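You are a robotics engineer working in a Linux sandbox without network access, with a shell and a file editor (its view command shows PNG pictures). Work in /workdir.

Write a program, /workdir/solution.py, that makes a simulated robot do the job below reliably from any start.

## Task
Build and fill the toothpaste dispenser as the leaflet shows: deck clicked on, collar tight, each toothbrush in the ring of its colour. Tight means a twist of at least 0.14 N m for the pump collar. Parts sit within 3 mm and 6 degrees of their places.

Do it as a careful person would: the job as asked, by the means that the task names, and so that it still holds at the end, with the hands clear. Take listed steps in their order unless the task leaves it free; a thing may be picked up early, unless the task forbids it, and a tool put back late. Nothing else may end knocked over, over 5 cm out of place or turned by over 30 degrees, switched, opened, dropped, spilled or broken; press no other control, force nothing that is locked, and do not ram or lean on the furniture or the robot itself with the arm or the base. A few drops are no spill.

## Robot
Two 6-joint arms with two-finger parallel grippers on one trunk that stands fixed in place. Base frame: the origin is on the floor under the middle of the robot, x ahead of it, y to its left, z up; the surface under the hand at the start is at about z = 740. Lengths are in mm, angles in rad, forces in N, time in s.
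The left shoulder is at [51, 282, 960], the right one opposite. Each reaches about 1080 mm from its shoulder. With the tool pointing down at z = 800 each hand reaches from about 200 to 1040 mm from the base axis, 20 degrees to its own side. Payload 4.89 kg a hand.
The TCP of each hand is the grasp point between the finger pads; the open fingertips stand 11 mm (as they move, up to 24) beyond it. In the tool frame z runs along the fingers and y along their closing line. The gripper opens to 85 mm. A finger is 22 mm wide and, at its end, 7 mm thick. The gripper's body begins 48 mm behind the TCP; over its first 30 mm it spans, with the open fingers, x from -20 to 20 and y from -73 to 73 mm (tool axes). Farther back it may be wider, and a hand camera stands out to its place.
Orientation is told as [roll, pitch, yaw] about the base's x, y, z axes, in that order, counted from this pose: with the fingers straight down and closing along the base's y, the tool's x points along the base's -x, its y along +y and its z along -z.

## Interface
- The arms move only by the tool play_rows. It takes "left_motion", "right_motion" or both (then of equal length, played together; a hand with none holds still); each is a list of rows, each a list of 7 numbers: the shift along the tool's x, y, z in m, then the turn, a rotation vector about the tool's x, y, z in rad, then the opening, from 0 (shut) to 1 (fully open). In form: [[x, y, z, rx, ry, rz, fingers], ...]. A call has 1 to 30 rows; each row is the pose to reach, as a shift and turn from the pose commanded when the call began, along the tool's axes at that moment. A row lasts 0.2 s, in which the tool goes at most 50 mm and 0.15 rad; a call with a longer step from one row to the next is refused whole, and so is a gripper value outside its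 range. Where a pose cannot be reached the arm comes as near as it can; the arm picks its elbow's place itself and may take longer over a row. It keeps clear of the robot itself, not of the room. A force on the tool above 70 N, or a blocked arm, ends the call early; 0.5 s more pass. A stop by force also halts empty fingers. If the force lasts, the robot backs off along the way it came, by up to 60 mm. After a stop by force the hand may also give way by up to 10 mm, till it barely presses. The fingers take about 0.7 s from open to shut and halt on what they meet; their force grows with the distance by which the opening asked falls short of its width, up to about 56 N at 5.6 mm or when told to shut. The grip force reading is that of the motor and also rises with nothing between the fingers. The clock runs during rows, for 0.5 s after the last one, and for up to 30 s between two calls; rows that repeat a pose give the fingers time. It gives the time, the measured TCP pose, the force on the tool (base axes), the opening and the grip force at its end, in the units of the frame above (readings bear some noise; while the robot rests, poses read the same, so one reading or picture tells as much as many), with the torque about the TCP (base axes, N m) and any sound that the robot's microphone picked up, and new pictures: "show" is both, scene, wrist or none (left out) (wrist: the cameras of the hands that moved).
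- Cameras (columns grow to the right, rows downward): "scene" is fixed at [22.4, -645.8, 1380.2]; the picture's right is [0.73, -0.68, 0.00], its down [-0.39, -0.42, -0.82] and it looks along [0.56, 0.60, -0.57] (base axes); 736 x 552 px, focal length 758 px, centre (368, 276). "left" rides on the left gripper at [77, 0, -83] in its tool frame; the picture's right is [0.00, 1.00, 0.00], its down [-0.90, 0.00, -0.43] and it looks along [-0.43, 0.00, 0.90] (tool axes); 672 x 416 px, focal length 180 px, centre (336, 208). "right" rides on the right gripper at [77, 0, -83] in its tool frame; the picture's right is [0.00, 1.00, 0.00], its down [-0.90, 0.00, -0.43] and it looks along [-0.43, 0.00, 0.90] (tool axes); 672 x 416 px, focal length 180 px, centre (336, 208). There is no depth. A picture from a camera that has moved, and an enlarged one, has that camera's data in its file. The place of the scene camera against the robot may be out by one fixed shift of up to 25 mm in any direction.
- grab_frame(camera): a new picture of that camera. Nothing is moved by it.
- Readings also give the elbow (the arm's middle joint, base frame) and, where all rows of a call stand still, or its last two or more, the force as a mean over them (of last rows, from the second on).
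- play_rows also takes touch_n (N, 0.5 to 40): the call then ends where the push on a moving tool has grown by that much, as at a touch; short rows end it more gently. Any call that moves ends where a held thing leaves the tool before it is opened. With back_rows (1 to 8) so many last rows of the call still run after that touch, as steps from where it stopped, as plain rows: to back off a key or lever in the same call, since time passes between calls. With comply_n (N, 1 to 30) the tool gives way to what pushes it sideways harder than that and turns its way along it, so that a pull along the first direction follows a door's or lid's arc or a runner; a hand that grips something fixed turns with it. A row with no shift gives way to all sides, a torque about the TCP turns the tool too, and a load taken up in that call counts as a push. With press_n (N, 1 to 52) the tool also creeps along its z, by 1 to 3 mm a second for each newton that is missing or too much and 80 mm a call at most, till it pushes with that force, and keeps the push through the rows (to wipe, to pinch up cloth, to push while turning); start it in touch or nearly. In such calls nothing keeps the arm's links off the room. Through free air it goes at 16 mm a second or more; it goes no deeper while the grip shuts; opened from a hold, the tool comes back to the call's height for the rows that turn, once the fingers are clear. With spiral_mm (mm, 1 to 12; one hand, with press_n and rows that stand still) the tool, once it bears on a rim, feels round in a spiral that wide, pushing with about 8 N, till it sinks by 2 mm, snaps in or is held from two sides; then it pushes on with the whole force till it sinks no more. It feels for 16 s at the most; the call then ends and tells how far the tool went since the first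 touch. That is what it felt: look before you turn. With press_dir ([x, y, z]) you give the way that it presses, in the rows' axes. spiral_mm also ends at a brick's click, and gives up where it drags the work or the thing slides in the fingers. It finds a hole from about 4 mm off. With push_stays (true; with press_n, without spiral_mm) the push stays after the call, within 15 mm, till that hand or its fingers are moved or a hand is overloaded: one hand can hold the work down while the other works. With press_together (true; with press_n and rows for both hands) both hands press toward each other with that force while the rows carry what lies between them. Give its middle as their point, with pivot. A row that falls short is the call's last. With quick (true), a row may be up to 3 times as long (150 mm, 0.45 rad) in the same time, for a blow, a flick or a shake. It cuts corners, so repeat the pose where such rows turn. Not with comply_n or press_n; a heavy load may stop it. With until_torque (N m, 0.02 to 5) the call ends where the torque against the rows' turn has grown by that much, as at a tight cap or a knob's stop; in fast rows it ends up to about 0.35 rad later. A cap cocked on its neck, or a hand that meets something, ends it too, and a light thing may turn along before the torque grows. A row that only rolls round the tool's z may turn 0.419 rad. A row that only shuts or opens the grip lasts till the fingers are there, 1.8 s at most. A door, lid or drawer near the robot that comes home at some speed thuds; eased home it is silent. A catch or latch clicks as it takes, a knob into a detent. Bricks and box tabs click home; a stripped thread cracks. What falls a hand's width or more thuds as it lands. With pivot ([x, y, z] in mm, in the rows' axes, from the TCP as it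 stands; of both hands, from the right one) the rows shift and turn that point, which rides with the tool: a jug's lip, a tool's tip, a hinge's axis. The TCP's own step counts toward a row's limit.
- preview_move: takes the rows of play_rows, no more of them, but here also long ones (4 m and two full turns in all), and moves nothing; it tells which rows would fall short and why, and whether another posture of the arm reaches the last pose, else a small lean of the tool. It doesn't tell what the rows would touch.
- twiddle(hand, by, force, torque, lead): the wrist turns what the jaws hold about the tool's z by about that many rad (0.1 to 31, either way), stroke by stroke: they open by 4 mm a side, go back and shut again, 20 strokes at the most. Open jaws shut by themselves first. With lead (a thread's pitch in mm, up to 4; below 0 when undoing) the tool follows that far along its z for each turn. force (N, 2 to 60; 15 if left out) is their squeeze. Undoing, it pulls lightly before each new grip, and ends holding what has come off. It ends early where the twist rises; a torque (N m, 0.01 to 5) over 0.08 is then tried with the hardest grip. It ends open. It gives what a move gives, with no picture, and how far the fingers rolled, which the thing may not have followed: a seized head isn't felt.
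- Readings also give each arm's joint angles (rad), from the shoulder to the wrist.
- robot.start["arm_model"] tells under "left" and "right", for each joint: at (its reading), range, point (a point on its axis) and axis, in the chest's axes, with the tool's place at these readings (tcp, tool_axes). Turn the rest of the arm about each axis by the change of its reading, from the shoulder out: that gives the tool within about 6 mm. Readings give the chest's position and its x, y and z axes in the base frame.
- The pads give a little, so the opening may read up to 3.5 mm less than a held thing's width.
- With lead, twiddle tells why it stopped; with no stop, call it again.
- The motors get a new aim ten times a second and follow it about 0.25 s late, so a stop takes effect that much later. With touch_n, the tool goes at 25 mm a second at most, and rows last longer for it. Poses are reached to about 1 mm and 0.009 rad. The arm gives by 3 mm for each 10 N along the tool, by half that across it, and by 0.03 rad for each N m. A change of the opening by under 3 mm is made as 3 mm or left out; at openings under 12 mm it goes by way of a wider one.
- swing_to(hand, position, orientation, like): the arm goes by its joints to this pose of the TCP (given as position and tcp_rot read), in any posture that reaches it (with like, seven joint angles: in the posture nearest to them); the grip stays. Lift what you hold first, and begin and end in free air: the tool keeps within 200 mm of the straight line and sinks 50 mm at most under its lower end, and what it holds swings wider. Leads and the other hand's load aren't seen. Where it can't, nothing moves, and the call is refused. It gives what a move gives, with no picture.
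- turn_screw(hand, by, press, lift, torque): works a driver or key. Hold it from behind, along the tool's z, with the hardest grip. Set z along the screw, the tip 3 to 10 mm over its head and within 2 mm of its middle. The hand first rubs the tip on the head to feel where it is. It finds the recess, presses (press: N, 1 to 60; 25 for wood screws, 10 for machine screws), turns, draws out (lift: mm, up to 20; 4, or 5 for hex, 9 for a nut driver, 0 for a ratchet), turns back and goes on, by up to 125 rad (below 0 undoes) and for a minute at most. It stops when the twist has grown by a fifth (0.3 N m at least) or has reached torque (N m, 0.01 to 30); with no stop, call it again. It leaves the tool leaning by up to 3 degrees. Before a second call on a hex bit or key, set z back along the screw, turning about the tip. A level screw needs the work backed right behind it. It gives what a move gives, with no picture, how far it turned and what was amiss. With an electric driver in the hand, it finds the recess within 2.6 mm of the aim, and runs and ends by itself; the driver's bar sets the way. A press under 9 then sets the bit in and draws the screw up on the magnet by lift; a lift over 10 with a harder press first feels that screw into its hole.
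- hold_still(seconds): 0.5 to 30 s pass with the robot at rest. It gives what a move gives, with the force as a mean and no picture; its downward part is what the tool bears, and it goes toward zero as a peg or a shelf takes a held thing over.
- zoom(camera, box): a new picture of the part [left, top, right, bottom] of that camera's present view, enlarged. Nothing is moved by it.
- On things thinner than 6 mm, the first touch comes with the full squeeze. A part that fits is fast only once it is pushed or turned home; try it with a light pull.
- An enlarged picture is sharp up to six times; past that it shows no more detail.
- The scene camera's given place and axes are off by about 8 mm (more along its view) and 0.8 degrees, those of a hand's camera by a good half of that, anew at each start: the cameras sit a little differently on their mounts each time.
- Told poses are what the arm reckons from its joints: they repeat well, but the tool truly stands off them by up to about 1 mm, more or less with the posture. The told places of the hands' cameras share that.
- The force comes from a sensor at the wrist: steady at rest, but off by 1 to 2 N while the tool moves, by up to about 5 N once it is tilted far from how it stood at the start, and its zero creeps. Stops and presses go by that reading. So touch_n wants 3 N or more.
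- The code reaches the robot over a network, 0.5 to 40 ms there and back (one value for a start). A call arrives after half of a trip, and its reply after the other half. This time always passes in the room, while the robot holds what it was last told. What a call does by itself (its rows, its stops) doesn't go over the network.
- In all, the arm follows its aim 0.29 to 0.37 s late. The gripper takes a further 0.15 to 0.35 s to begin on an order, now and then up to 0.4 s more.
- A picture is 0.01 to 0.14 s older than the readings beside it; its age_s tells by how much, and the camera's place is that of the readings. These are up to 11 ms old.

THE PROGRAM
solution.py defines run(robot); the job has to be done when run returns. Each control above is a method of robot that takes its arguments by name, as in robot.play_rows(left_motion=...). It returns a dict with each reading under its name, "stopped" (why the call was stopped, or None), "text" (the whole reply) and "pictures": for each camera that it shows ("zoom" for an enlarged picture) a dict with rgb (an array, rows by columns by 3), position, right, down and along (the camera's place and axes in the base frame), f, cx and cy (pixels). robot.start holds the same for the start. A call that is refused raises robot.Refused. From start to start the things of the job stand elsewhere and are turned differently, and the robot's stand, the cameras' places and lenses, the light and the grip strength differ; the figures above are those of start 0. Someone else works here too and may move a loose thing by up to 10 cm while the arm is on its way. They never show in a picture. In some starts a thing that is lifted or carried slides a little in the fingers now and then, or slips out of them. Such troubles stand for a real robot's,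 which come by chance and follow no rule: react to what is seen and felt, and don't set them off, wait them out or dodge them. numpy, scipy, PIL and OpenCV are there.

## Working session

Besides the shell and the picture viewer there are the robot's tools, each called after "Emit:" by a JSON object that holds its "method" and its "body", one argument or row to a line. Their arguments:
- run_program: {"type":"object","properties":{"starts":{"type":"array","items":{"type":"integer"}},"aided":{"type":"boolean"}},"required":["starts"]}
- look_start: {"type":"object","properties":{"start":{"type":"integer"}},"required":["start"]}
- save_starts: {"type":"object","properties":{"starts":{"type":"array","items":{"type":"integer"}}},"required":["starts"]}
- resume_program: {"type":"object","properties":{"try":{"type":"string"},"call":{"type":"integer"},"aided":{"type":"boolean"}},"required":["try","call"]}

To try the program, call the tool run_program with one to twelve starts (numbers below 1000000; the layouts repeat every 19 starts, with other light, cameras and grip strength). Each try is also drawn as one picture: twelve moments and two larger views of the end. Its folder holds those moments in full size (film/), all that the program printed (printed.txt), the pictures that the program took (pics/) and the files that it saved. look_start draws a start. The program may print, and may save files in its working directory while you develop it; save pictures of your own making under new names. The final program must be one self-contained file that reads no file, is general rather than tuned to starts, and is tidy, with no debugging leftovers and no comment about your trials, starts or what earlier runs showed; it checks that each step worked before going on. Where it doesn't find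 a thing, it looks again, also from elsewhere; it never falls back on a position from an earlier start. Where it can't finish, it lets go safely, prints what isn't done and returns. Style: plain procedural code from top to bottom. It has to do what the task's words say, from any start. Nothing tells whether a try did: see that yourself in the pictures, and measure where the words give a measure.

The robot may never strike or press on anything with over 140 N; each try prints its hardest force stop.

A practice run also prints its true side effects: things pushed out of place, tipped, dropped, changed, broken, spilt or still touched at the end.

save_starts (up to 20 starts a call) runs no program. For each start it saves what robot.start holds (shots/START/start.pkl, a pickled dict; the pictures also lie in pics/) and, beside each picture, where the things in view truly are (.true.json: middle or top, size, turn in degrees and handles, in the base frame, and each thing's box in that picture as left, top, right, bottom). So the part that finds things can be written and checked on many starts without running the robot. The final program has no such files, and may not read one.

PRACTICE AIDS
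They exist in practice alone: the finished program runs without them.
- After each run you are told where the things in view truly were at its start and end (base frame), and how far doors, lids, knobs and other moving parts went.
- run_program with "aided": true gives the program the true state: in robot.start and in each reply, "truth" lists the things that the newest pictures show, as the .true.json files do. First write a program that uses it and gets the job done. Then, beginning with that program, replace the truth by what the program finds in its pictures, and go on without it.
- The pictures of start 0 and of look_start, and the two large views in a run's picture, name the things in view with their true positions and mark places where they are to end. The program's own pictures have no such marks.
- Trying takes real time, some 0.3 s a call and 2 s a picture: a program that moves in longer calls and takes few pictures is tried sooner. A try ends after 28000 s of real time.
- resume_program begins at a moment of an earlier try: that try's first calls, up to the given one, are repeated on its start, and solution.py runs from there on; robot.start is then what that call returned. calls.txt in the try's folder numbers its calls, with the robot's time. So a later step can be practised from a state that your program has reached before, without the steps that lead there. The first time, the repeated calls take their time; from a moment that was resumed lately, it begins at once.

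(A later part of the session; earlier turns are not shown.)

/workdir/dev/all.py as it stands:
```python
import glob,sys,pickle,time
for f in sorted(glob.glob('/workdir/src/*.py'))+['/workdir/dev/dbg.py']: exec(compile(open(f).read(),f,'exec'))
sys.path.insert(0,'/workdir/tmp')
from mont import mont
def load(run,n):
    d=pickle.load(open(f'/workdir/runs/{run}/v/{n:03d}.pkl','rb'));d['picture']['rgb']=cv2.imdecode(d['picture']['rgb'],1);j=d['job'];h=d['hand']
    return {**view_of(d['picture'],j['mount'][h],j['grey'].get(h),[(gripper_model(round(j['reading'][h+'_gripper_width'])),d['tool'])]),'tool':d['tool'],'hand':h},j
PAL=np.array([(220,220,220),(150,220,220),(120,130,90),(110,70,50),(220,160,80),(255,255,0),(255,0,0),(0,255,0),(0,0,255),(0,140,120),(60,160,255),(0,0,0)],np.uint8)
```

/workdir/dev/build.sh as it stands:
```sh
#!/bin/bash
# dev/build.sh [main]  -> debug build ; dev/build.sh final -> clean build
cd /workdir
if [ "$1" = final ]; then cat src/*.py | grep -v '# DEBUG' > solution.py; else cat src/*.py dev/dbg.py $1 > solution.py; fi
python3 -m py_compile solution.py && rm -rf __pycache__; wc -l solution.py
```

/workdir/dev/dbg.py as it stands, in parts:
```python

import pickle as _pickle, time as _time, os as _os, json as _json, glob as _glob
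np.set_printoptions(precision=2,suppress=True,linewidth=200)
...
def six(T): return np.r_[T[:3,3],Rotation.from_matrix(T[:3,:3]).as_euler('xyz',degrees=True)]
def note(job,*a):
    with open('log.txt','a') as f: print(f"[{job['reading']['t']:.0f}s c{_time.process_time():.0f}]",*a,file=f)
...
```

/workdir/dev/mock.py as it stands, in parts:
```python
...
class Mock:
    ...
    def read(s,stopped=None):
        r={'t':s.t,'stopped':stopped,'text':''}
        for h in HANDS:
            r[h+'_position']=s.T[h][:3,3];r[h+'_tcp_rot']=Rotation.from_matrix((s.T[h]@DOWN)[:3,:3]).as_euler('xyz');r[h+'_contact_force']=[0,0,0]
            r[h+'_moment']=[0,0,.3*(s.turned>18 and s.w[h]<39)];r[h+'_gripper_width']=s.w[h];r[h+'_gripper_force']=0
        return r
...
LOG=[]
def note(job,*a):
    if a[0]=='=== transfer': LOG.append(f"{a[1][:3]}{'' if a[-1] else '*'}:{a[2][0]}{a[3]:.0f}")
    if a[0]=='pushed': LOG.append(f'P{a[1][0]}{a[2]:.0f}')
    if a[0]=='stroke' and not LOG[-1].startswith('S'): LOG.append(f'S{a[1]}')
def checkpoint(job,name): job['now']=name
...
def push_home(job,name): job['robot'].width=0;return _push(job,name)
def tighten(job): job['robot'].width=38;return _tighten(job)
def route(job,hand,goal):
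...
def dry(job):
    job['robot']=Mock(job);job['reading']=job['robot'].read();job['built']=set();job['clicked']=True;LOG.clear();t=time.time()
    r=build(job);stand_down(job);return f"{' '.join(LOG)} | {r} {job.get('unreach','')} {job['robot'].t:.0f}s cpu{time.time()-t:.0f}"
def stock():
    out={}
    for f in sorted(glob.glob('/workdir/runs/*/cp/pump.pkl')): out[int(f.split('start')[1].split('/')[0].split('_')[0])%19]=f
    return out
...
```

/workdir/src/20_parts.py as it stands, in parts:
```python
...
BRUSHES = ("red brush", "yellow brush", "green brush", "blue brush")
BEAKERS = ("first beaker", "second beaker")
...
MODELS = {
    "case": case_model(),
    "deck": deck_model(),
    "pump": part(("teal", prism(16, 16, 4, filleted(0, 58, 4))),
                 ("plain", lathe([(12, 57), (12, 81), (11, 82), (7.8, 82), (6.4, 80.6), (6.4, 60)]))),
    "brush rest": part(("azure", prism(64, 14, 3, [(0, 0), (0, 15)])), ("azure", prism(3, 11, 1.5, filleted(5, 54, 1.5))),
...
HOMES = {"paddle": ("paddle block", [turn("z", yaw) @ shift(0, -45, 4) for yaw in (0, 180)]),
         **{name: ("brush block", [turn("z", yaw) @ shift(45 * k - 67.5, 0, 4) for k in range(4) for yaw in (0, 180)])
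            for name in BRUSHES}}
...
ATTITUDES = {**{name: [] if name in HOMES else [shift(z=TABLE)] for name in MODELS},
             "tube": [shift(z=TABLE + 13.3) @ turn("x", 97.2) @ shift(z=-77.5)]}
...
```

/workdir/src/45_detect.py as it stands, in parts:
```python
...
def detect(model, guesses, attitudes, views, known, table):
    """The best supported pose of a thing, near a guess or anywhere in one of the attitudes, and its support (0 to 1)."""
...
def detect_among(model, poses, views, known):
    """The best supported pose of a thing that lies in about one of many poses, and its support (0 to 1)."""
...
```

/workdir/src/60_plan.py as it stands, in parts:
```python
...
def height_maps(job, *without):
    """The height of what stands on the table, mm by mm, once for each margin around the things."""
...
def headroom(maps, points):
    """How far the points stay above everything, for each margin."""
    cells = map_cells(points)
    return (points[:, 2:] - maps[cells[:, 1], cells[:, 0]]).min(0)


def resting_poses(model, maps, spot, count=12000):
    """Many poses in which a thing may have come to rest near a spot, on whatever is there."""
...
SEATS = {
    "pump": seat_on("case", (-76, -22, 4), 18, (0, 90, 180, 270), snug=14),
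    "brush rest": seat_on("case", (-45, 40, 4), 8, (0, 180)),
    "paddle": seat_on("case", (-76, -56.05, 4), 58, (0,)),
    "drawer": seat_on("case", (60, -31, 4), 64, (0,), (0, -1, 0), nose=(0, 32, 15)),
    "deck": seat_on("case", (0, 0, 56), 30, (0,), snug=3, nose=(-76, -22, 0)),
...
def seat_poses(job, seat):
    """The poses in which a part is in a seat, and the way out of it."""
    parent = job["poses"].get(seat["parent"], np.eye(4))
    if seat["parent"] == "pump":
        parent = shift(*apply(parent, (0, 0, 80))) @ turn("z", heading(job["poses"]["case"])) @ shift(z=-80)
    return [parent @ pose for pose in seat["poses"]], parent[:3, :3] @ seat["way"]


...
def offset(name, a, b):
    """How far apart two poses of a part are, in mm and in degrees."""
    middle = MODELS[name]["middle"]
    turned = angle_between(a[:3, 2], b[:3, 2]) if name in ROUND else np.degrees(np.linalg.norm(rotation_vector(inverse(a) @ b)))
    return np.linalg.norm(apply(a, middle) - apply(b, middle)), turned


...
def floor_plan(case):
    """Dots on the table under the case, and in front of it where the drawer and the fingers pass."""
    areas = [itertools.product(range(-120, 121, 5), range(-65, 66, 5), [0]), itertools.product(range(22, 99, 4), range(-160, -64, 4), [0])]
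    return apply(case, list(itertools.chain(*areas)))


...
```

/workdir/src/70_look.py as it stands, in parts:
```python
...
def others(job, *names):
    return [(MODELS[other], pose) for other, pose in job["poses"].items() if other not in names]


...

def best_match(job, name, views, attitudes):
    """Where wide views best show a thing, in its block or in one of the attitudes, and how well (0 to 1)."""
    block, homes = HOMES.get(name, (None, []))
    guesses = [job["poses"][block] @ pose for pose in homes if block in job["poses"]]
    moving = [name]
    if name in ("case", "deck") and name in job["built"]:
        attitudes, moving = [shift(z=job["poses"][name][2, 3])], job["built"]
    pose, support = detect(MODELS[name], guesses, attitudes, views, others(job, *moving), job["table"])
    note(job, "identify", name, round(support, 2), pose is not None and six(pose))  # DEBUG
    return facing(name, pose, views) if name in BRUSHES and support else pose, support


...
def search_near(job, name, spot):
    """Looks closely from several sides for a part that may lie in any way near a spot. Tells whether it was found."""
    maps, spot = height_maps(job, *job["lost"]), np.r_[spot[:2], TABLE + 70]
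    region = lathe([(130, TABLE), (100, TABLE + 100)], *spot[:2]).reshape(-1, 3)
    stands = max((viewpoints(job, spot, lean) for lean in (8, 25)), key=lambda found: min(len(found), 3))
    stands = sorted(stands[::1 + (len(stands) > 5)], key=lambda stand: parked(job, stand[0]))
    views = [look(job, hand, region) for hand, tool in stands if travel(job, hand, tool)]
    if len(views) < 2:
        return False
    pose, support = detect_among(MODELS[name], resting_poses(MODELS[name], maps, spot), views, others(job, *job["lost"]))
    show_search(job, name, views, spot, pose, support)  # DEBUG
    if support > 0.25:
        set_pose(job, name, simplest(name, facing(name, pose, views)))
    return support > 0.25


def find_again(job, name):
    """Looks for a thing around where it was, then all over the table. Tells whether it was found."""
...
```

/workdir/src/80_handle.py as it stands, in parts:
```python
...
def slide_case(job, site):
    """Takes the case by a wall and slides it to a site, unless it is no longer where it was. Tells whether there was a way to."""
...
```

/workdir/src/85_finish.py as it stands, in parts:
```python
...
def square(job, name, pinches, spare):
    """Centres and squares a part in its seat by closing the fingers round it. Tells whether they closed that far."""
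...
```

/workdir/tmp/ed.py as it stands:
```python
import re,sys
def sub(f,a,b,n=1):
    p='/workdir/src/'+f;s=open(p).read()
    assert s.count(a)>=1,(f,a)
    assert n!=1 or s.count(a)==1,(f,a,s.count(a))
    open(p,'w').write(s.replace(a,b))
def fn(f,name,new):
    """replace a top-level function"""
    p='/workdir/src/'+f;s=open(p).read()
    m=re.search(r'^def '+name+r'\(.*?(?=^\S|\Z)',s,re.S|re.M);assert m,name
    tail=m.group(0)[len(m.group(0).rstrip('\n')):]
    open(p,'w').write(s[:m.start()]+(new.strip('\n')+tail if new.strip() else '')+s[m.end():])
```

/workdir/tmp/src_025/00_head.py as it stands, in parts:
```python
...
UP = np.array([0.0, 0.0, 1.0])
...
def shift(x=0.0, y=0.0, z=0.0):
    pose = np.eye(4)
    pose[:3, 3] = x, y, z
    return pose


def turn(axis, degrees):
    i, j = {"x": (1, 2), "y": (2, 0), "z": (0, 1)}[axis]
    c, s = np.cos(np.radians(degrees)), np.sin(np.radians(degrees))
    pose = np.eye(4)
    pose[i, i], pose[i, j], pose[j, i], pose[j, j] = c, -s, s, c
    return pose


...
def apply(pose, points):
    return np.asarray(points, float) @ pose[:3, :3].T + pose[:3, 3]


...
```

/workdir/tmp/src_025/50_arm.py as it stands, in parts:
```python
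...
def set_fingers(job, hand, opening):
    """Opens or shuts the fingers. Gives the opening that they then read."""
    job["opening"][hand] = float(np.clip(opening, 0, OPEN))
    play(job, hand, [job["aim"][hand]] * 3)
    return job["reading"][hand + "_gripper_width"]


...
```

```bash
cd /workdir/tmp && cat > e.py <<'E'
from ed import *
sub('70_look.py','''def best_match(job, name, views, attitudes):
    """Where wide views best show a thing, in its block or in one of the attitudes, and how well (0 to 1)."""
    block, homes = HOMES.get(name, (None, []))
    guesses = [job["poses"][block] @ pose for pose in homes if block in job["poses"]]
''','''def home_poses(job, name):
    block, homes = HOMES.get(name, (None, []))
    return [job["poses"][block] @ pose for pose in homes if block in job["poses"]]


def best_match(job, name, views, attitudes):
    """Where wide views best show a thing, in its block or in one of the attitudes, and how well (0 to 1)."""
''')
sub('70_look.py','detect(MODELS[name], guesses,','detect(MODELS[name], home_poses(job, name),')
sub('70_look.py','''    pose, support = detect_among(MODELS[name], resting_poses(MODELS[name], maps, spot), views, others(job, *job["lost"]))
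''','''    inserted = [pose @ turn("z", yaw) for pose in home_poses(job, name) + seat_poses(job, SEATS[name])[0][:1] for yaw in range(0, 360, 30)]
    poses = np.r_[inserted, resting_poses(MODELS[name], maps, spot)]
    pose, support = detect_among(MODELS[name], poses, views, others(job, *job["lost"]))
''')
E
python3 e.py; cd .. && python3 - <<'E'
s=open('dev/mock.py').read()
s=s.replace("    if a[0]=='stroke'","    if a[0]=='=== slide case': LOG.append(f'SLIDE{a[1] and a[1][0]}{a[2][[0,1,5]].round()}')\n    if a[0]=='stroke'")
s=s.replace("def tighten(job):","_square,_slide=square,slide_case\ndef square(job,*a): job['robot'].width=0;return _square(job,*a)\ndef slide_case(job,*a): job['robot'].width=4;return _slide(job,*a)\ndef find_again(job,name): LOG.append('FIND');job['lost'].discard(name);return True\ndef tighten(job):")
s=s.replace("""if a[0]=='=== transfer': LOG""","""if a[0]=='=== transfer' and (a[3]>3.5 or not a[-1]): LOG""").replace("if a[0]=='pushed':","if a[0]=='pushed' and a[2]:").replace("if a[0]=='stroke' and not LOG[-1].startswith('S')","if a[0]=='stroke' and a[1]<150 and f'S{a[1]}' not in LOG")
a=s.index('def stock')
s=s[:a]+'''BASE=pickle.load(open('/workdir/runs/025_start8/cp/pump.pkl','rb'))
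import copy
def stock(s):
    fs=sorted(f for f in glob.glob('/workdir/runs/*/cp/pump.pkl') if int(f.split('start')[1].split('/')[0].split('_')[0])%19==s)
    if not fs: return None
    j=pickle.load(open(fs[-1],'rb'))
    if int(fs[-1].split('/')[3][:3])<26:
        p=j['poses']['leaflet']@shift(0,95,0);j['poses']['leaflet']=p@turn('z',180) if p[0,1]<0 else p
    return j
def random_layout(seed):
    r=np.random.default_rng(seed);U=r.uniform;j=copy.deepcopy(BASE);x0=U(310,520);yc=U(-165,45);P=j['poses']={}
    j['table']=np.array([[x0,yc-680],[x0+695,yc+680]])
    def hull(n,T): return cv2.convexHull(apply(T,MODELS[n]['faces']).reshape(-1,3)[:,:2].astype(np.float32))
    def gap(a,b): return min(-cv2.pointPolygonTest(q,tuple(map(float,p[0])),True) for u,q in((a,b),(b,a)) for p in u) if cv2.intersectConvexConvex(a,b)[0]==0 else -1
    def put(n,f,att=None):
        for _ in range(500):
            x,y,yaw=f();T=shift(x,y)@turn('z',yaw)@(ATTITUDES[n][0])
            h=hull(n,T)
            if h[:,0,0].min()>x0+10 and all(gap(h,hull(m,Q))>22 for m,Q in P.items()): P[n]=T;return
        raise ValueError
    try:
        put('leaflet',lambda:(x0+95+U(398,468),yc+U(-120,80),-90+U(-13,13)))
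        put('case',lambda:(x0+U(220,300),yc+U(-65,90),r.choice([-90,90],p=[.6,.4])+U(-25,25)))
        put('deck',lambda:(x0+U(65,130),yc+U(-60,75),-90+U(-8,8)))
        put('brush block',lambda:(x0+U(300,370),yc-U(150,350),-90+U(-30,30)))
        put('paddle block',lambda:(x0+U(95,300),yc+U(360,450),-90+U(-30,30)))
        for n in('tube','brush rest','drawer','pump','collar'): put(n,lambda:(x0+U(40,450),yc+U(120,500),U(0,360)))
        for n in(*BEAKERS,'soap holder','soap'): put(n,lambda:(x0+U(40,440),yc-U(100,500),U(0,360)))
    except ValueError: return random_layout(seed+100000)
    P['paddle']=P['paddle block']@shift(0,-45,4)
    for k,c in enumerate(('yellow','blue','red','green')): P[c+' brush']=P['brush block']@shift(45*k-67.5,0,4)
    return j
if __name__=='__main__':
    for s in map(int,sys.argv[1:]):
        j=stock(s) if s<19 else random_layout(s)
        if j: print(s,six(j['poses']['case'])[[0,1,5]].round(),dry(j),flush=True)
'''
open('dev/mock.py','w').write(s)
E
export OMP_NUM_THREADS=1; (python3 dev/mock.py 0 1 2 3 4 5 6 > tmp/a.txt 2>&1 & python3 dev/mock.py 13 14 16 7 8 9; wait; cat tmp/a.txt)
```

```text
The deck is pressed fully down, but no click was heard.
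13 [762. -46.  87.] dec*:r0 SLIDEr[ 0. 30. 12.] tub:l6 red:r5 yel:r5 gre:r5 | None  823s cpu13
The deck is pressed fully down, but no click was heard.
14 [663. -70.  93.] SLIDEl[-0. 12. -0.] tub*:l14 tub:l5 | None  789s cpu15
The deck is pressed fully down, but no click was heard.
16 [ 642. -134.   65.] SLIDEl[-6.  6.  4.] tub:l8 | None  750s cpu12
The deck is pressed fully down, but no click was heard.
7 [ 755.   12. -112.] dec*:l0 tub:l5 | None  728s cpu11
The deck is pressed fully down, but no click was heard.
8 [ 626. -144.  -81.] dec*:r0 tub:l6 | None  734s cpu12
The deck is pressed fully down, but no click was heard.
9 [ 774. -213.   78.] pum:l7 dra:r5 col:r4 tub*:l13 tub:l5 | None {'pump'} 751s cpu12
/workdir/src/80_handle.py:190: UserWarning: Gimbal lock detected. Setting third angle to zero since it is not possible to uniquely determine all angles.
  transfer(job, name, plan)
The deck is pressed fully down, but no click was heard.
0 [565.   4.  87.] tub*:l13 tub:l5 | None  745s cpu14
The deck is pressed fully down, but no click was heard.
1 [677. -98. -86.] dec*:r0 tub:l6 | None  751s cpu12
The deck is pressed fully down, but no click was heard.
2 [ 776. -165.  -97.] bru:l6 dec*:r0 tub:l5 | None  741s cpu12
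The deck is pressed fully down, but no click was heard.
3 [ 638. -153. -103.] dec*:r0 tub:l6 | None  730s cpu12
The deck is pressed fully down, but no click was heard.
4 [609. -28. -93.] dec*:r0 tub:l5 | None  764s cpu12
The deck is pressed fully down, but no click was heard.
5 [594.  14. -86.] dec*:l0 tub*:l15 tub:l5 | None  729s cpu16
The deck is pressed fully down, but no click was heard.
6 [ 743.  -39. -106.] dec*:l1 tub:l5 | None  704s cpu11/workdir/src/80_handle.py:190: UserWarning: Gimbal lock detected. Setting third angle to zero since it is not possible to uniquely determine all angles.
  transfer(job, name, plan)
```

```bash
cd /workdir && sed -i 's/^import pickle as _pickle/import warnings as _w;_w.filterwarnings("ignore",message="Gimbal")\nimport pickle as _pickle/' dev/dbg.py && sed -i "s/'stopped':stopped,'text':''/'stopped':stopped,'text':'snap'/" dev/mock.py && cat > dev/drops.py <<'E'

_START=int(_os.getcwd().split('start')[-1].split('_')[0]);_R=np.random.default_rng(_START+int(_os.getcwd().split('/')[-1][:3])*1000)
_DROPS=set(DROPS.get(_START,DROPS[None]));_play,_install,_site=play,install,case_site
def play(job,hand,poses,**o):
    h=job['held'][hand]
    if h and h[0] in _DROPS and len(poses)>10 and not o and np.linalg.norm((poses[-1]-job['poses']['case'])[:2,3])<170 and np.linalg.norm((poses[0]-poses[-1])[:2,3])>60:
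        _DROPS.discard(h[0]);d=_R.uniform(5,130)
        k=next(i for i,p in enumerate(poses) if np.linalg.norm((p-poses[-1])[:2,3])<d)
        if not _play(job,hand,poses[:k+1]): return False
        w=job['opening'][hand];note(job,'!!! DROP',h[0],apply(job['aim'][hand]@h[1],MODELS[h[0]]['middle']));set_fingers(job,hand,w+30);set_fingers(job,hand,w);return False
    return _play(job,hand,poses,**o)
def install(job,name):
    if SEATS[name]['parent'] in job.setdefault('skipped',set()) or not _install(job,name):
        note(job,'!!! GAVE UP',name);print('gave up',name);job['skipped'].add(name);job['lost'].clear()
        if any(job['held'].values()): return False
    return not(name==BRUSHES[-1] and job['skipped'])
def case_site(job):
    if _START in FORCE and 'site' not in job:
        maps=height_maps(job,"case",*(set(SEATS)-set(BRUSHES)))
        job['site']=next(s for x,y in((65,0),(-65,0),(50,40),(-50,40),(0,62)) if headroom(maps,floor_plan(s:=job['poses']['case']@shift(x,y)))[1]>-2)
    return job['site'] if _START in FORCE and offset('case',job['site'],job['poses']['case'])[0]>10 else _site(job)
E
cat > dev/m.py <<'E'
_EARLY=['pump','brush rest','paddle','drawer','deck'];_LATE=['collar','soap holder','soap',*BEAKERS,'tube','red brush','green brush']
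DROPS={None:_EARLY+['soap','tube','yellow brush'],13:_LATE,14:_LATE,17:_LATE,18:_LATE};FORCE=[18]
E
cat dev/drops.py >> dev/m.py; dev/build.sh dev/m.py; export OMP_NUM_THREADS=1; (python3 dev/mock.py $(seq 100 119) > tmp/a.txt 2>&1 & python3 dev/mock.py $(seq 120 139) > tmp/b.txt 2>&1; wait; cat tmp/a.txt tmp/b.txt | sed 's/  */ /g; s/ | None//')
```

```text
1982 solution.py
100 [753. 18. 99.] SLIDEr[0. 0. 4.] tub*:l13 tub:l5 red:r5 yel:r5 blu:r4 809s cpu15
101 [802. -20. -66.] dra:l4 | the drawer could not be put in 143s cpu3
102 [601. 31. -65.] dec*:r0 dec*:r0 dec*:r0 dec*:r0 dec*:r0 dec*:r0 dec*:r0 dec*:r0 dec*:r0 dec*:r0 dec*:r0 dec*:r0 dec*:r0 dec*:r0 | the drawer could not be put in 431s cpu22
103 [575. -6. -65.] dec*:r0 tub:l6 727s cpu12
104 [766. 29. -83.] dec*:r0 tub*:l13 tub:l5 782s cpu14
105 [681. 115. -84.] dec*:l0 tub:l5 724s cpu11
106 [ 747. -171. -99.] dec*:r0 tub:l5 757s cpu11
107 [ 719. -138. -87.] dec*:l1 tub:l5 712s cpu11
108 [716. -23. 87.] tub*:l13 tub:l5 760s cpu12
109 [660. -30. -88.] dec*:l0 tub:l6 703s cpu10
110 [ 796. -112. 70.] SLIDEr[-30. 30. -4.] dra*:l5 soa:r4 tub:l7 812s cpu13
111 [ 665. -164. 113.] tub*:l13 tub:l5 789s cpu13
112 [594. 75. -99.] dec*:r0 tub:l6 734s cpu12
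113 [ 602. -123. 79.] dec*:r0 SLIDEr[-6. 30. 12.] tub:l6 red:r5 800s cpu15
114 [ 734. -133. -70.] dec*:r0 tub:l5 766s cpu13
115 [649. 18. 66.] pad:r4 dec*:l0 SLIDEl[-6. 24. 4.] tub:l6 777s cpu13
116 [614. 1. -99.] dec*:l0 tub*:l14 tub:l5 732s cpu15
117 [ 690. -112. 74.] SLIDEr[ 0. 18. 4.] NOROUTE NOROUTE dra:l5 tub:l5 808s cpu15
118 [ 662. -199. 97.] SLIDEr[0. 6. 4.] col:l4 tub:l5 797s cpu13
119 [733. -48. -74.] dec*:r1 tub*:l13 tub:l5 785s cpu15
120 [ 754. -134. -66.] dec*:r0 tub:l6 759s cpu13
121 [ 726. -99. -104.] dec*:r0 dra:l4 tub:l5 740s cpu12
122 [744. -73. -70.] dec*:r0 tub*:l13 tub:l5 770s cpu15
123 [738. -76. -74.] dec*:l1 soa*:r7 tub:l6 747s cpu13
124 [770. -37. -93.] dec*:r0 tub:l7 743s cpu12
125 [771. -4. 81.] col*:l3 SLIDEl[ 0. 24. 12.] tub:l5 800s cpu20
126 [540. 94. 92.] tub:l6 731s cpu11
127 [590. -37. 78.] SLIDEl[ 0. 18. 4.] tub:l6 757s cpu12
128 [715. 12. 91.] tub:l6 749s cpu9
129 [674. -40. -69.] dec*:r0 tub:l7 749s cpu11
130 [ 662. -212. -79.] dec*:r0 fir*:r0 tub:l6 775s cpu16
131 [745. 35. -83.] dec*:l0 tub:l5 717s cpu10
132 [609. 22. 114.] tub*:l13 tub:r5 748s cpu13
133 [754. 5. 94.] tub:l7 768s cpu12
134 [797. -8. 75.] SLIDEr[ 0. 36. 24.] tub:l6 yel:r5 801s cpu13
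135 [660. -30. -71.] dec*:r0 tub*:l13 tub:l5 760s cpu14
136 [ 597. -69. -106.] dec*:r0 tub:l5 741s cpu13
137 [799. -23. 110.] pad:l4 dec*:r0 SLIDEr[ 0. 18. 8.] col:l4 soa*:r7 tub:l6 862s cpu16
138 [ 698. 36. -111.] dec*:r0 dra:l4 tub:l5 756s cpu12
139 [678. -76. -90.] dec*:r0 tub:l6 756s cpu13
```

```bash
cd /workdir && ls && ls src dev tmp | head -100 && wc -l src/*.py && cat dev/build.sh && cat dev/m.py dev/drops.py
```

```text
dev
pics
runs
shots
solution.py
src
start0
tmp
dev:
__pycache__
all.py
build.sh
cal0.py
cal006.pkl
cal006b.pkl
cal007.pkl
cal007b.pkl
cal009.pkl
dbg.py
drops.py
exp1.py
gt009.pkl
lib0.py
lib1.py
m.py
main1.py
main2.py
main3.py
mock.py
none.py
pm.py
rect.py
resume.py
resume_run.py

src:
00_head.py
10_shapes.py
20_parts.py
30_edges.py
40_camera.py
45_detect.py
50_arm.py
60_plan.py
70_look.py
80_handle.py
85_finish.py
90_run.py

tmp:
a.py
a.txt
b.txt
c1.py
cal7.py
col.py
d1.py
d2.py
d3.py
e.py
e1.py
ed.py
f1.py
f2.py
f3.py
leaf.png
lg.sh
m0.png
m1.png
m2.png
m3.png
mont.py
o.png
o1.png
o_a.png
p1.py
q.py
q2.py
r1.py
r2.py
r3.py
res.sh
s1.py
sh.py
src_022
src_025
src_v1
sv.py
t1.py
t2.py
tab.py
tr.py
v.sh
   76 src/00_head.py
   75 src/10_shapes.py
  100 src/20_parts.py
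  158 src/30_edges.py
   84 src/40_camera.py
  181 src/45_detect.py
  146 src/50_arm.py
  362 src/60_plan.py
  222 src/70_look.py
  242 src/80_handle.py
  162 src/85_finish.py
   87 src/90_run.py
 1895 total
#!/bin/bash
# dev/build.sh [main]  -> debug build ; dev/build.sh final -> clean build
cd /workdir
if [ "$1" = final ]; then cat src/*.py | grep -v '# DEBUG' > solution.py; else cat src/*.py dev/dbg.py $1 > solution.py; fi
python3 -m py_compile solution.py && rm -rf __pycache__; wc -l solution.py
_EARLY=['pump','brush rest','paddle','drawer','deck'];_LATE=['collar','soap holder','soap',*BEAKERS,'tube','red brush','green brush']
DROPS={None:_EARLY+['soap','tube','yellow brush'],13:_LATE,14:_LATE,17:_LATE,18:_LATE};FORCE=[18]

_START=int(_os.getcwd().split('start')[-1].split('_')[0]);_R=np.random.default_rng(_START+int(_os.getcwd().split('/')[-1][:3])*1000)
_DROPS=set(DROPS.get(_START,DROPS[None]));_play,_install,_site=play,install,case_site
def play(job,hand,poses,**o):
    h=job['held'][hand]
    if h and h[0] in _DROPS and len(poses)>10 and not o and np.linalg.norm((poses[-1]-job['poses']['case'])[:2,3])<170 and np.linalg.norm((poses[0]-poses[-1])[:2,3])>60:
        _DROPS.discard(h[0]);d=_R.uniform(5,130)
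        k=next(i for i,p in enumerate(poses) if np.linalg.norm((p-poses[-1])[:2,3])<d)
        if not _play(job,hand,poses[:k+1]): return False
        w=job['opening'][hand];note(job,'!!! DROP',h[0],apply(job['aim'][hand]@h[1],MODELS[h[0]]['middle']));set_fingers(job,hand,w+30);set_fingers(job,hand,w);return False
    return _play(job,hand,poses,**o)
def install(job,name):
    if SEATS[name]['parent'] in job.setdefault('skipped',set()) or not _install(job,name):
        note(job,'!!! GAVE UP',name);print('gave up',name);job['skipped'].add(name);job['lost'].clear()
        if any(job['held'].values()): return False
    return not(name==BRUSHES[-1] and job['skipped'])
def case_site(job):
    if _START in FORCE and 'site' not in job:
        maps=height_maps(job,"case",*(set(SEATS)-set(BRUSHES)))
        job['site']=next(s for x,y in((65,0),(-65,0),(50,40),(-50,40),(0,62)) if headroom(maps,floor_plan(s:=job['poses']['case']@shift(x,y)))[1]>-2)
    return job['site'] if _START in FORCE and offset('case',job['site'],job['poses']['case'])[0]>10 else _site(job)

_START=int(_os.getcwd().split('start')[-1].split('_')[0]);_R=np.random.default_rng(_START+int(_os.getcwd().split('/')[-1][:3])*1000)
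_DROPS=set(DROPS.get(_START,DROPS[None]));_play,_install,_site=play,install,case_site
def play(job,hand,poses,**o):
    h=job['held'][hand]
    if h and h[0] in _DROPS and len(poses)>10 and not o and np.linalg.norm((poses[-1]-job['poses']['case'])[:2,3])<170 and np.linalg.norm((poses[0]-poses[-1])[:2,3])>60:
        _DROPS.discard(h[0]);d=_R.uniform(5,130)
        k=next(i for i,p in enumerate(poses) if np.linalg.norm((p-poses[-1])[:2,3])<d)
        if not _play(job,hand,poses[:k+1]): return False
        w=job['opening'][hand];note(job,'!!! DROP',h[0],apply(job['aim'][hand]@h[1],MODELS[h[0]]['middle']));set_fingers(job,hand,w+30);set_fingers(job,hand,w);return False
    return _play(job,hand,poses,**o)
def install(job,name):
    if SEATS[name]['parent'] in job.setdefault('skipped',set()) or not _install(job,name):
        note(job,'!!! GAVE UP',name);print('gave up',name);job['skipped'].add(name);job['lost'].clear()
        if any(job['held'].values()): return False
    return not(name==BRUSHES[-1] and job['skipped'])
def case_site(job):
    if _START in FORCE and 'site' not in job:
        maps=height_maps(job,"case",*(set(SEATS)-set(BRUSHES)))
        job['site']=next(s for x,y in((65,0),(-65,0),(50,40),(-50,40),(0,62)) if headroom(maps,floor_plan(s:=job['poses']['case']@shift(x,y)))[1]>-2)
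    return job['site'] if _START in FORCE and offset('case',job['site'],job['poses']['case'])[0]>10 else _site(job)
```

```bash
cd /workdir && cat src/00_head.py src/10_shapes.py src/20_parts.py
```

```text
"""Builds and fills the toothpaste dispenser with two arms and their wrist cameras.

Lengths are in mm. A pose is a 4 x 4 matrix in the base frame. A part's own frame has its
origin in the middle of its foot, z up and y toward the back, as it sits in the dispenser.
"""
import functools
import itertools

import cv2
import numpy as np
from scipy.optimize import least_squares
from scipy.spatial.transform import Rotation

TABLE = 740.0
HANDS = ("left", "right")
SIDE = {"left": 1, "right": -1}
OTHER = {"left": "right", "right": "left"}
UP = np.array([0.0, 0.0, 1.0])


# ---------------------------------------------------------------- poses

def shift(x=0.0, y=0.0, z=0.0):
    pose = np.eye(4)
    pose[:3, 3] = x, y, z
    return pose


def turn(axis, degrees):
    i, j = {"x": (1, 2), "y": (2, 0), "z": (0, 1)}[axis]
    c, s = np.cos(np.radians(degrees)), np.sin(np.radians(degrees))
    pose = np.eye(4)
    pose[i, i], pose[i, j], pose[j, i], pose[j, j] = c, -s, s, c
    return pose


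def inverse(pose):
    return np.linalg.inv(pose)


def apply(pose, points):
    return np.asarray(points, float) @ pose[:3, :3].T + pose[:3, 3]


def nudged(pose, step, pivot):
    """The pose shifted by step[:3] and turned by the rotation vector step[3:] about pivot."""
    motion = np.eye(4)
    motion[:3, :3] = Rotation.from_rotvec(step[3:6]).as_matrix()
    motion[:3, 3] = pivot + step[:3] - motion[:3, :3] @ pivot
    return motion @ pose


def rotation_vector(pose):
    return Rotation.from_matrix(pose[:3, :3]).as_rotvec()


def heading(pose):
    return np.degrees(np.arctan2(pose[1, 0], pose[0, 0]))


def ground_plan(pose):
    """The place and heading of a pose, without its height and tilt."""
    return shift(*pose[:2, 3]) @ turn("z", heading(pose))


def angle_between(a, b):
    return np.degrees(np.arctan2(np.linalg.norm(np.cross(a, b)), np.dot(a, b)))


def unit(vectors):
    return vectors / np.maximum(np.linalg.norm(vectors, axis=-1, keepdims=True), 1e-12)


DOWN = turn("y", 180)


# ---------------------------------------------------------------- shapes

def capped(rings):
    """Closes a stack of outlines at both ends."""
    rings = np.array(rings, float)
    ends = [np.broadcast_to(ring.mean(0), ring.shape) for ring in (rings[0], rings[-1])]
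    return np.array([ends[0], *rings, ends[1]])


def box(x0, x1, y0, y1, z0, z1):
    return capped([[(x1, y1, z), (x0, y1, z), (x0, y0, z), (x1, y0, z)] for z in (z0, z1)])


def prism(half_x, half_y, radius, profile, x=0.0, y=0.0):
    """A rectangle with round corners, swept along a profile of (inset, height) pairs."""
    angles = np.radians(np.arange(4)[:, None] * 90 + np.linspace(0, 90, 4)).ravel()
    sign_x, sign_y = np.repeat([1, -1, -1, 1], 4), np.repeat([1, 1, -1, -1], 4)
    rings = []
    for inset, z in profile:
        r = max(radius - inset, 0.05)
        rings.append(np.c_[x + sign_x * (half_x - inset - r) + r * np.cos(angles),
                           y + sign_y * (half_y - inset - r) + r * np.sin(angles),
                           np.full(len(angles), z)])
    return capped(rings)


def lathe(profile, x=0.0, y=0.0, corners=32):
    """A round body from (radius, height) pairs, or an oval one from (x, y radius, height)."""
    angles = np.arange(corners) * 2 * np.pi / corners
    return capped([np.c_[x + level[0] * np.cos(angles), y + level[-2] * np.sin(angles),
                         np.full(corners, level[-1])] for level in profile])


def filleted(z0, z1, radius):
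    """The profile of a slab with rounded edges."""
    arc = [(radius * (1 - np.sin(a)), radius * (1 - np.cos(a))) for a in np.radians([0, 30, 60, 90])]
    return [(inset, z0 + rise) for inset, rise in arc] + [(inset, z1 - rise) for inset, rise in arc[::-1]]


def mesh(solids):
    """Edges and triangles of a list of (colour, solid) pairs."""
    edges, edge_colours, faces, normals, colours = [], [], [], [], []
    for colour, rings in solids:
        ahead = np.roll(rings, -1, axis=1)
        normal = unit(np.cross(ahead[1:] - rings[:-1], rings[1:] - ahead[:-1]))
        for edge in ((rings[1:-1], ahead[1:-1], normal[:-1], normal[1:]),
                     (rings[1:-2], rings[2:-1], np.roll(normal, 1, axis=1)[1:-1], normal[1:-1])):
            edges.append(np.stack(edge, axis=2).reshape(-1, 4, 3))
            edge_colours += [colour] * len(edges[-1])
        for face in ((rings[:-1], ahead[:-1], ahead[1:]), (rings[:-1], ahead[1:], rings[1:])):
            faces.append(np.stack(face, axis=2).reshape(-1, 3, 3))
            normals.append(normal.reshape(-1, 3))
            colours += [colour] * len(normals[-1])
    edges, faces = np.concatenate(edges), np.concatenate(faces)
    areas = np.linalg.norm(np.cross(faces[:, 1] - faces[:, 0], faces[:, 2] - faces[:, 0]), axis=1) / 2
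    bend = (np.cross(edges[:, 2], edges[:, 3]) * unit(edges[:, 1] - edges[:, 0])).sum(1)
    level = np.abs(edges[:, 1, 2] - edges[:, 0, 2]) < 1e-9
    real = areas > 1e-6
    low, high = faces.min((0, 1)), faces.max((0, 1))
    return {"edges": edges, "edge_colours": np.array(edge_colours), "sharp": np.where(level, -bend, bend) > 0.85,
            "faces": faces[real], "normals": np.concatenate(normals)[real], "areas": areas[real],
            "colours": np.array(colours)[real], "middle": (low + high) / 2,
            "corners": np.array(list(itertools.product(*zip(low, high))))}


def part(*solids):
    """A mesh, with its outermost corners and with dots spread over its surface."""
    model = mesh(solids)
    random = np.random.default_rng(0)
    chosen = random.choice(len(model["areas"]), 900, p=model["areas"] / model["areas"].sum())
    weights = random.dirichlet((1, 1, 1), len(chosen))
    vertices = model["faces"].reshape(-1, 3)
    return {**model, "dots": (model["faces"][chosen] * weights[:, :, None]).sum(1), "dot_colours": model["colours"][chosen],
            "extremes": np.unique(vertices[(vertices @ random.normal(size=(3, 80))).argmax(0)], axis=0)}

# ---------------------------------------------------------------- the things on the table

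BRUSHES = ("red brush", "yellow brush", "green brush", "blue brush")
BEAKERS = ("first beaker", "second beaker")
ROUND = ("collar", *BEAKERS)
RING_X = {name: -96.0 + 34 * k for k, name in enumerate(BRUSHES)}
RING_Y = 40.0
DECK_TOP = 12.0


def rim(z0, z1, thickness):
    return [(0, z0), (0, z1), (thickness, z1), (thickness, z0)]


def case_model():
    walls = [box(-118, 118, -63, 63, 0, 4), box(-118, 118, 59, 63, 0, 62),
             box(-118, -114, -62.9, 62.9, 0, 61.9), box(114, 118, -62.9, 62.9, 0, 61.9),
             box(-118, -97.2, -63, -59, 0, 62), box(-97.2, -54.8, -63, -59, 0, 12),
             box(-54.8, 31.2, -63, -59, 0, 62), box(31.2, 88.8, -63, -59, 35, 62), box(88.8, 118, -63, -59, 0, 62)]
    sockets = [prism(19.5, 19.5, 2, rim(1, 22, 3), -76, -22), prism(67.5, 17.5, 2, rim(1, 12, 3), -45, 40)]
    runners = [box(28.4, 31.2, -60, 4.2, 1, 16), box(88.8, 91.6, -60, 4.2, 1, 16), box(31.2, 88.8, 1.4, 4.2, 1, 16)]
    slot = [box(-105.7, -102.7, -60, -51, 1, 54), box(-49.3, -46.3, -60, -51, 1, 54),
            box(-105.7, -97, -53.1, -50.1, 1, 54), box(-55, -46.3, -53.1, -50.1, 1, 54)]
    return part(*[("plain", solid) for solid in walls + sockets + runners + slot])


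def deck_model():
    rings = [(name.split()[0], lathe([(11.5, 12), (11.5, 12.4), (6.2, 12.4), (6.2, 12)], x, RING_Y, 24))
             for name, x in RING_X.items()]
    plate = [prism(118, 63, 4, [(0, 6), (0, 12)]), box(-113, 113, -58, 58, 0, 6),
             prism(45, 3, 1.5, filleted(8, 32, 1.5), -3, 13), prism(34.5, 28.5, 2, rim(11, 18, 2.8), 2, -28),
             *[lathe([(25.7, 11), (25.7, 19), (23.2, 19), (23.2, 11)], 84, y) for y in (-31, 31)]]
    return part(*[("plain", solid) for solid in plate], *rings, ("any", lathe([(12.5, 11), (12.5, 12.01)], -76, -22)))


def brush_model(colour):
    handle = [(5.5, 0), (5.5, 75), (6.3, 88), (6.5, 99), (5.7, 116), (3.1, 135)]
    return part((colour, lathe(handle, corners=20)), ("plain", lathe([(3, 130), (3, 158)], corners=20)),
                ("plain", prism(6, 2.5, 2.4, filleted(156, 186, 2.4))), ("any", box(-4.8, 4.8, -11.5, 0, 159, 183)))


def tube_model(squash=1.0):
    """The toothpaste tube, narrowed by a factor in and after a grip."""
    def body(*heights):
        return [(16 + 9 * share, 16 - 15 * share ** 2, z) for z in heights for share in [(z - 29.6) / 117.4]]

    solids = [("plain", lathe([(5, 0), (6, 1), (6, 23), *body(29.6, 53)])), ("label", lathe(body(53, 77, 100, 124))),
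              ("plain", lathe(body(124, 147))), ("plain", box(-25, 25, -1, 1, 147, 155))]
    return part(*[(colour, solid * (squash, 1, 1)) for colour, solid in solids])


MODELS = {
    "case": case_model(),
    "deck": deck_model(),
    "pump": part(("teal", prism(16, 16, 4, filleted(0, 58, 4))),
                 ("plain", lathe([(12, 57), (12, 81), (11, 82), (7.8, 82), (6.4, 80.6), (6.4, 60)]))),
    "brush rest": part(("azure", prism(64, 14, 3, [(0, 0), (0, 15)])), ("azure", prism(3, 11, 1.5, filleted(5, 54, 1.5))),
                       *[("any", lathe([(6.5, 14), (6.5, 15.01)], x, 0, 24)) for x in (-51, -17, 17, 51)]),
    "paddle": part(("plain", prism(26, 2.2, 0.8, [(0.8, 0), (0, 0.8), (0, 56.2), (0.8, 57)]))),
    "drawer": part(("plain", prism(28, 32, 3.5, [(0, 0), (0, 30), (2.8, 30), (2.8, 3)])),
                   ("plain", prism(7, 10.3, 3, filleted(5, 25, 3), 0, -39.7))),
    "collar": part(("plain", lathe([(12.4, 0), (19, 0), (19, 17), (12.6, 17), (12.4, 0)])[1:-1])),
    "soap holder": part(("plain", prism(31, 25, 5.5, [(0, 0), (0, 16), (2.9, 16), (2.9, 4)]))),
    "soap": part(("yellow", prism(26, 19, 8, filleted(0, 24, 8)))),
    "tube": tube_model(),
    "paddle block": part(("wood", prism(40, 70, 4, [(0, 0), (0, 30)]))),
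    "brush block": part(("wood", prism(90, 25, 4, [(0, 0), (0, 40)]))),
    "leaflet": part(("paper", capped([box(-210, 210, 0.546 * z - 95, 0.546 * z - 93, z, z)[1] for z in range(0, 261, 10)])),
                    ("any", box(-210, 210, -92, 95, 0, 2))),
    **{name: part(("pale", lathe([(21.7, 0), (27, 78), (25, 78), (19.8, 3)]))) for name in BEAKERS},
    **{name: brush_model(name.split()[0]) for name in BRUSHES},
}
DENTED_TUBES = [tube_model(squash) for squash in (1, 0.96, 0.92)]
BRISTLE_TIPS = list(itertools.product((-3, 0, 3), (-8, -10), (162, 171, 180)))
PADDLE_RIBS = mesh([("plain", box(-12, 12, -2.7, -2.2, z - 0.6, z + 0.6)) for z in (23.1, 28.5, 33.9)])

# the blocks in which some parts stand at first, and their possible poses there
HOMES = {"paddle": ("paddle block", [turn("z", yaw) @ shift(0, -45, 4) for yaw in (0, 180)]),
         **{name: ("brush block", [turn("z", yaw) @ shift(45 * k - 67.5, 0, 4) for k in range(4) for yaw in (0, 180)])
            for name in BRUSHES}}


def lying(name, rotation, height=0.0):
    """A part turned over and resting at a height above the table."""
    return shift(z=TABLE + height - apply(rotation, MODELS[name]["faces"])[..., 2].min()) @ rotation


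# how things lie on the table at first, and how else they may lie after a fall
ATTITUDES = {**{name: [] if name in HOMES else [shift(z=TABLE)] for name in MODELS},
             "tube": [shift(z=TABLE + 13.3) @ turn("x", 97.2) @ shift(z=-77.5)]}
TOPPLINGS = {**dict.fromkeys(("pump", "brush rest", "collar", "soap"), [turn("x", 90)]),
             "paddle": [turn("x", 90), turn("x", -90)],
             "drawer": [turn("x", -90), turn("y", 90), turn("y", -90), DOWN],
             "soap holder": [turn("x", 90), DOWN],
             **dict.fromkeys(BEAKERS, [turn("x", 86.1), DOWN]),
             **dict.fromkeys(BRUSHES, [turn("x", 89.5) @ turn("z", roll) for roll in (90, 180, 270)])}
FALLEN = {name: [lying(name, rotation) for rotation in TOPPLINGS.get(name, [])] for name in MODELS}
SEARCH_ORDER = ("case", "leaflet", "paddle block", "brush block", "paddle", *BRUSHES, *BEAKERS,
                "tube", "pump", "brush rest", "soap", "drawer", "soap holder", "collar")
```

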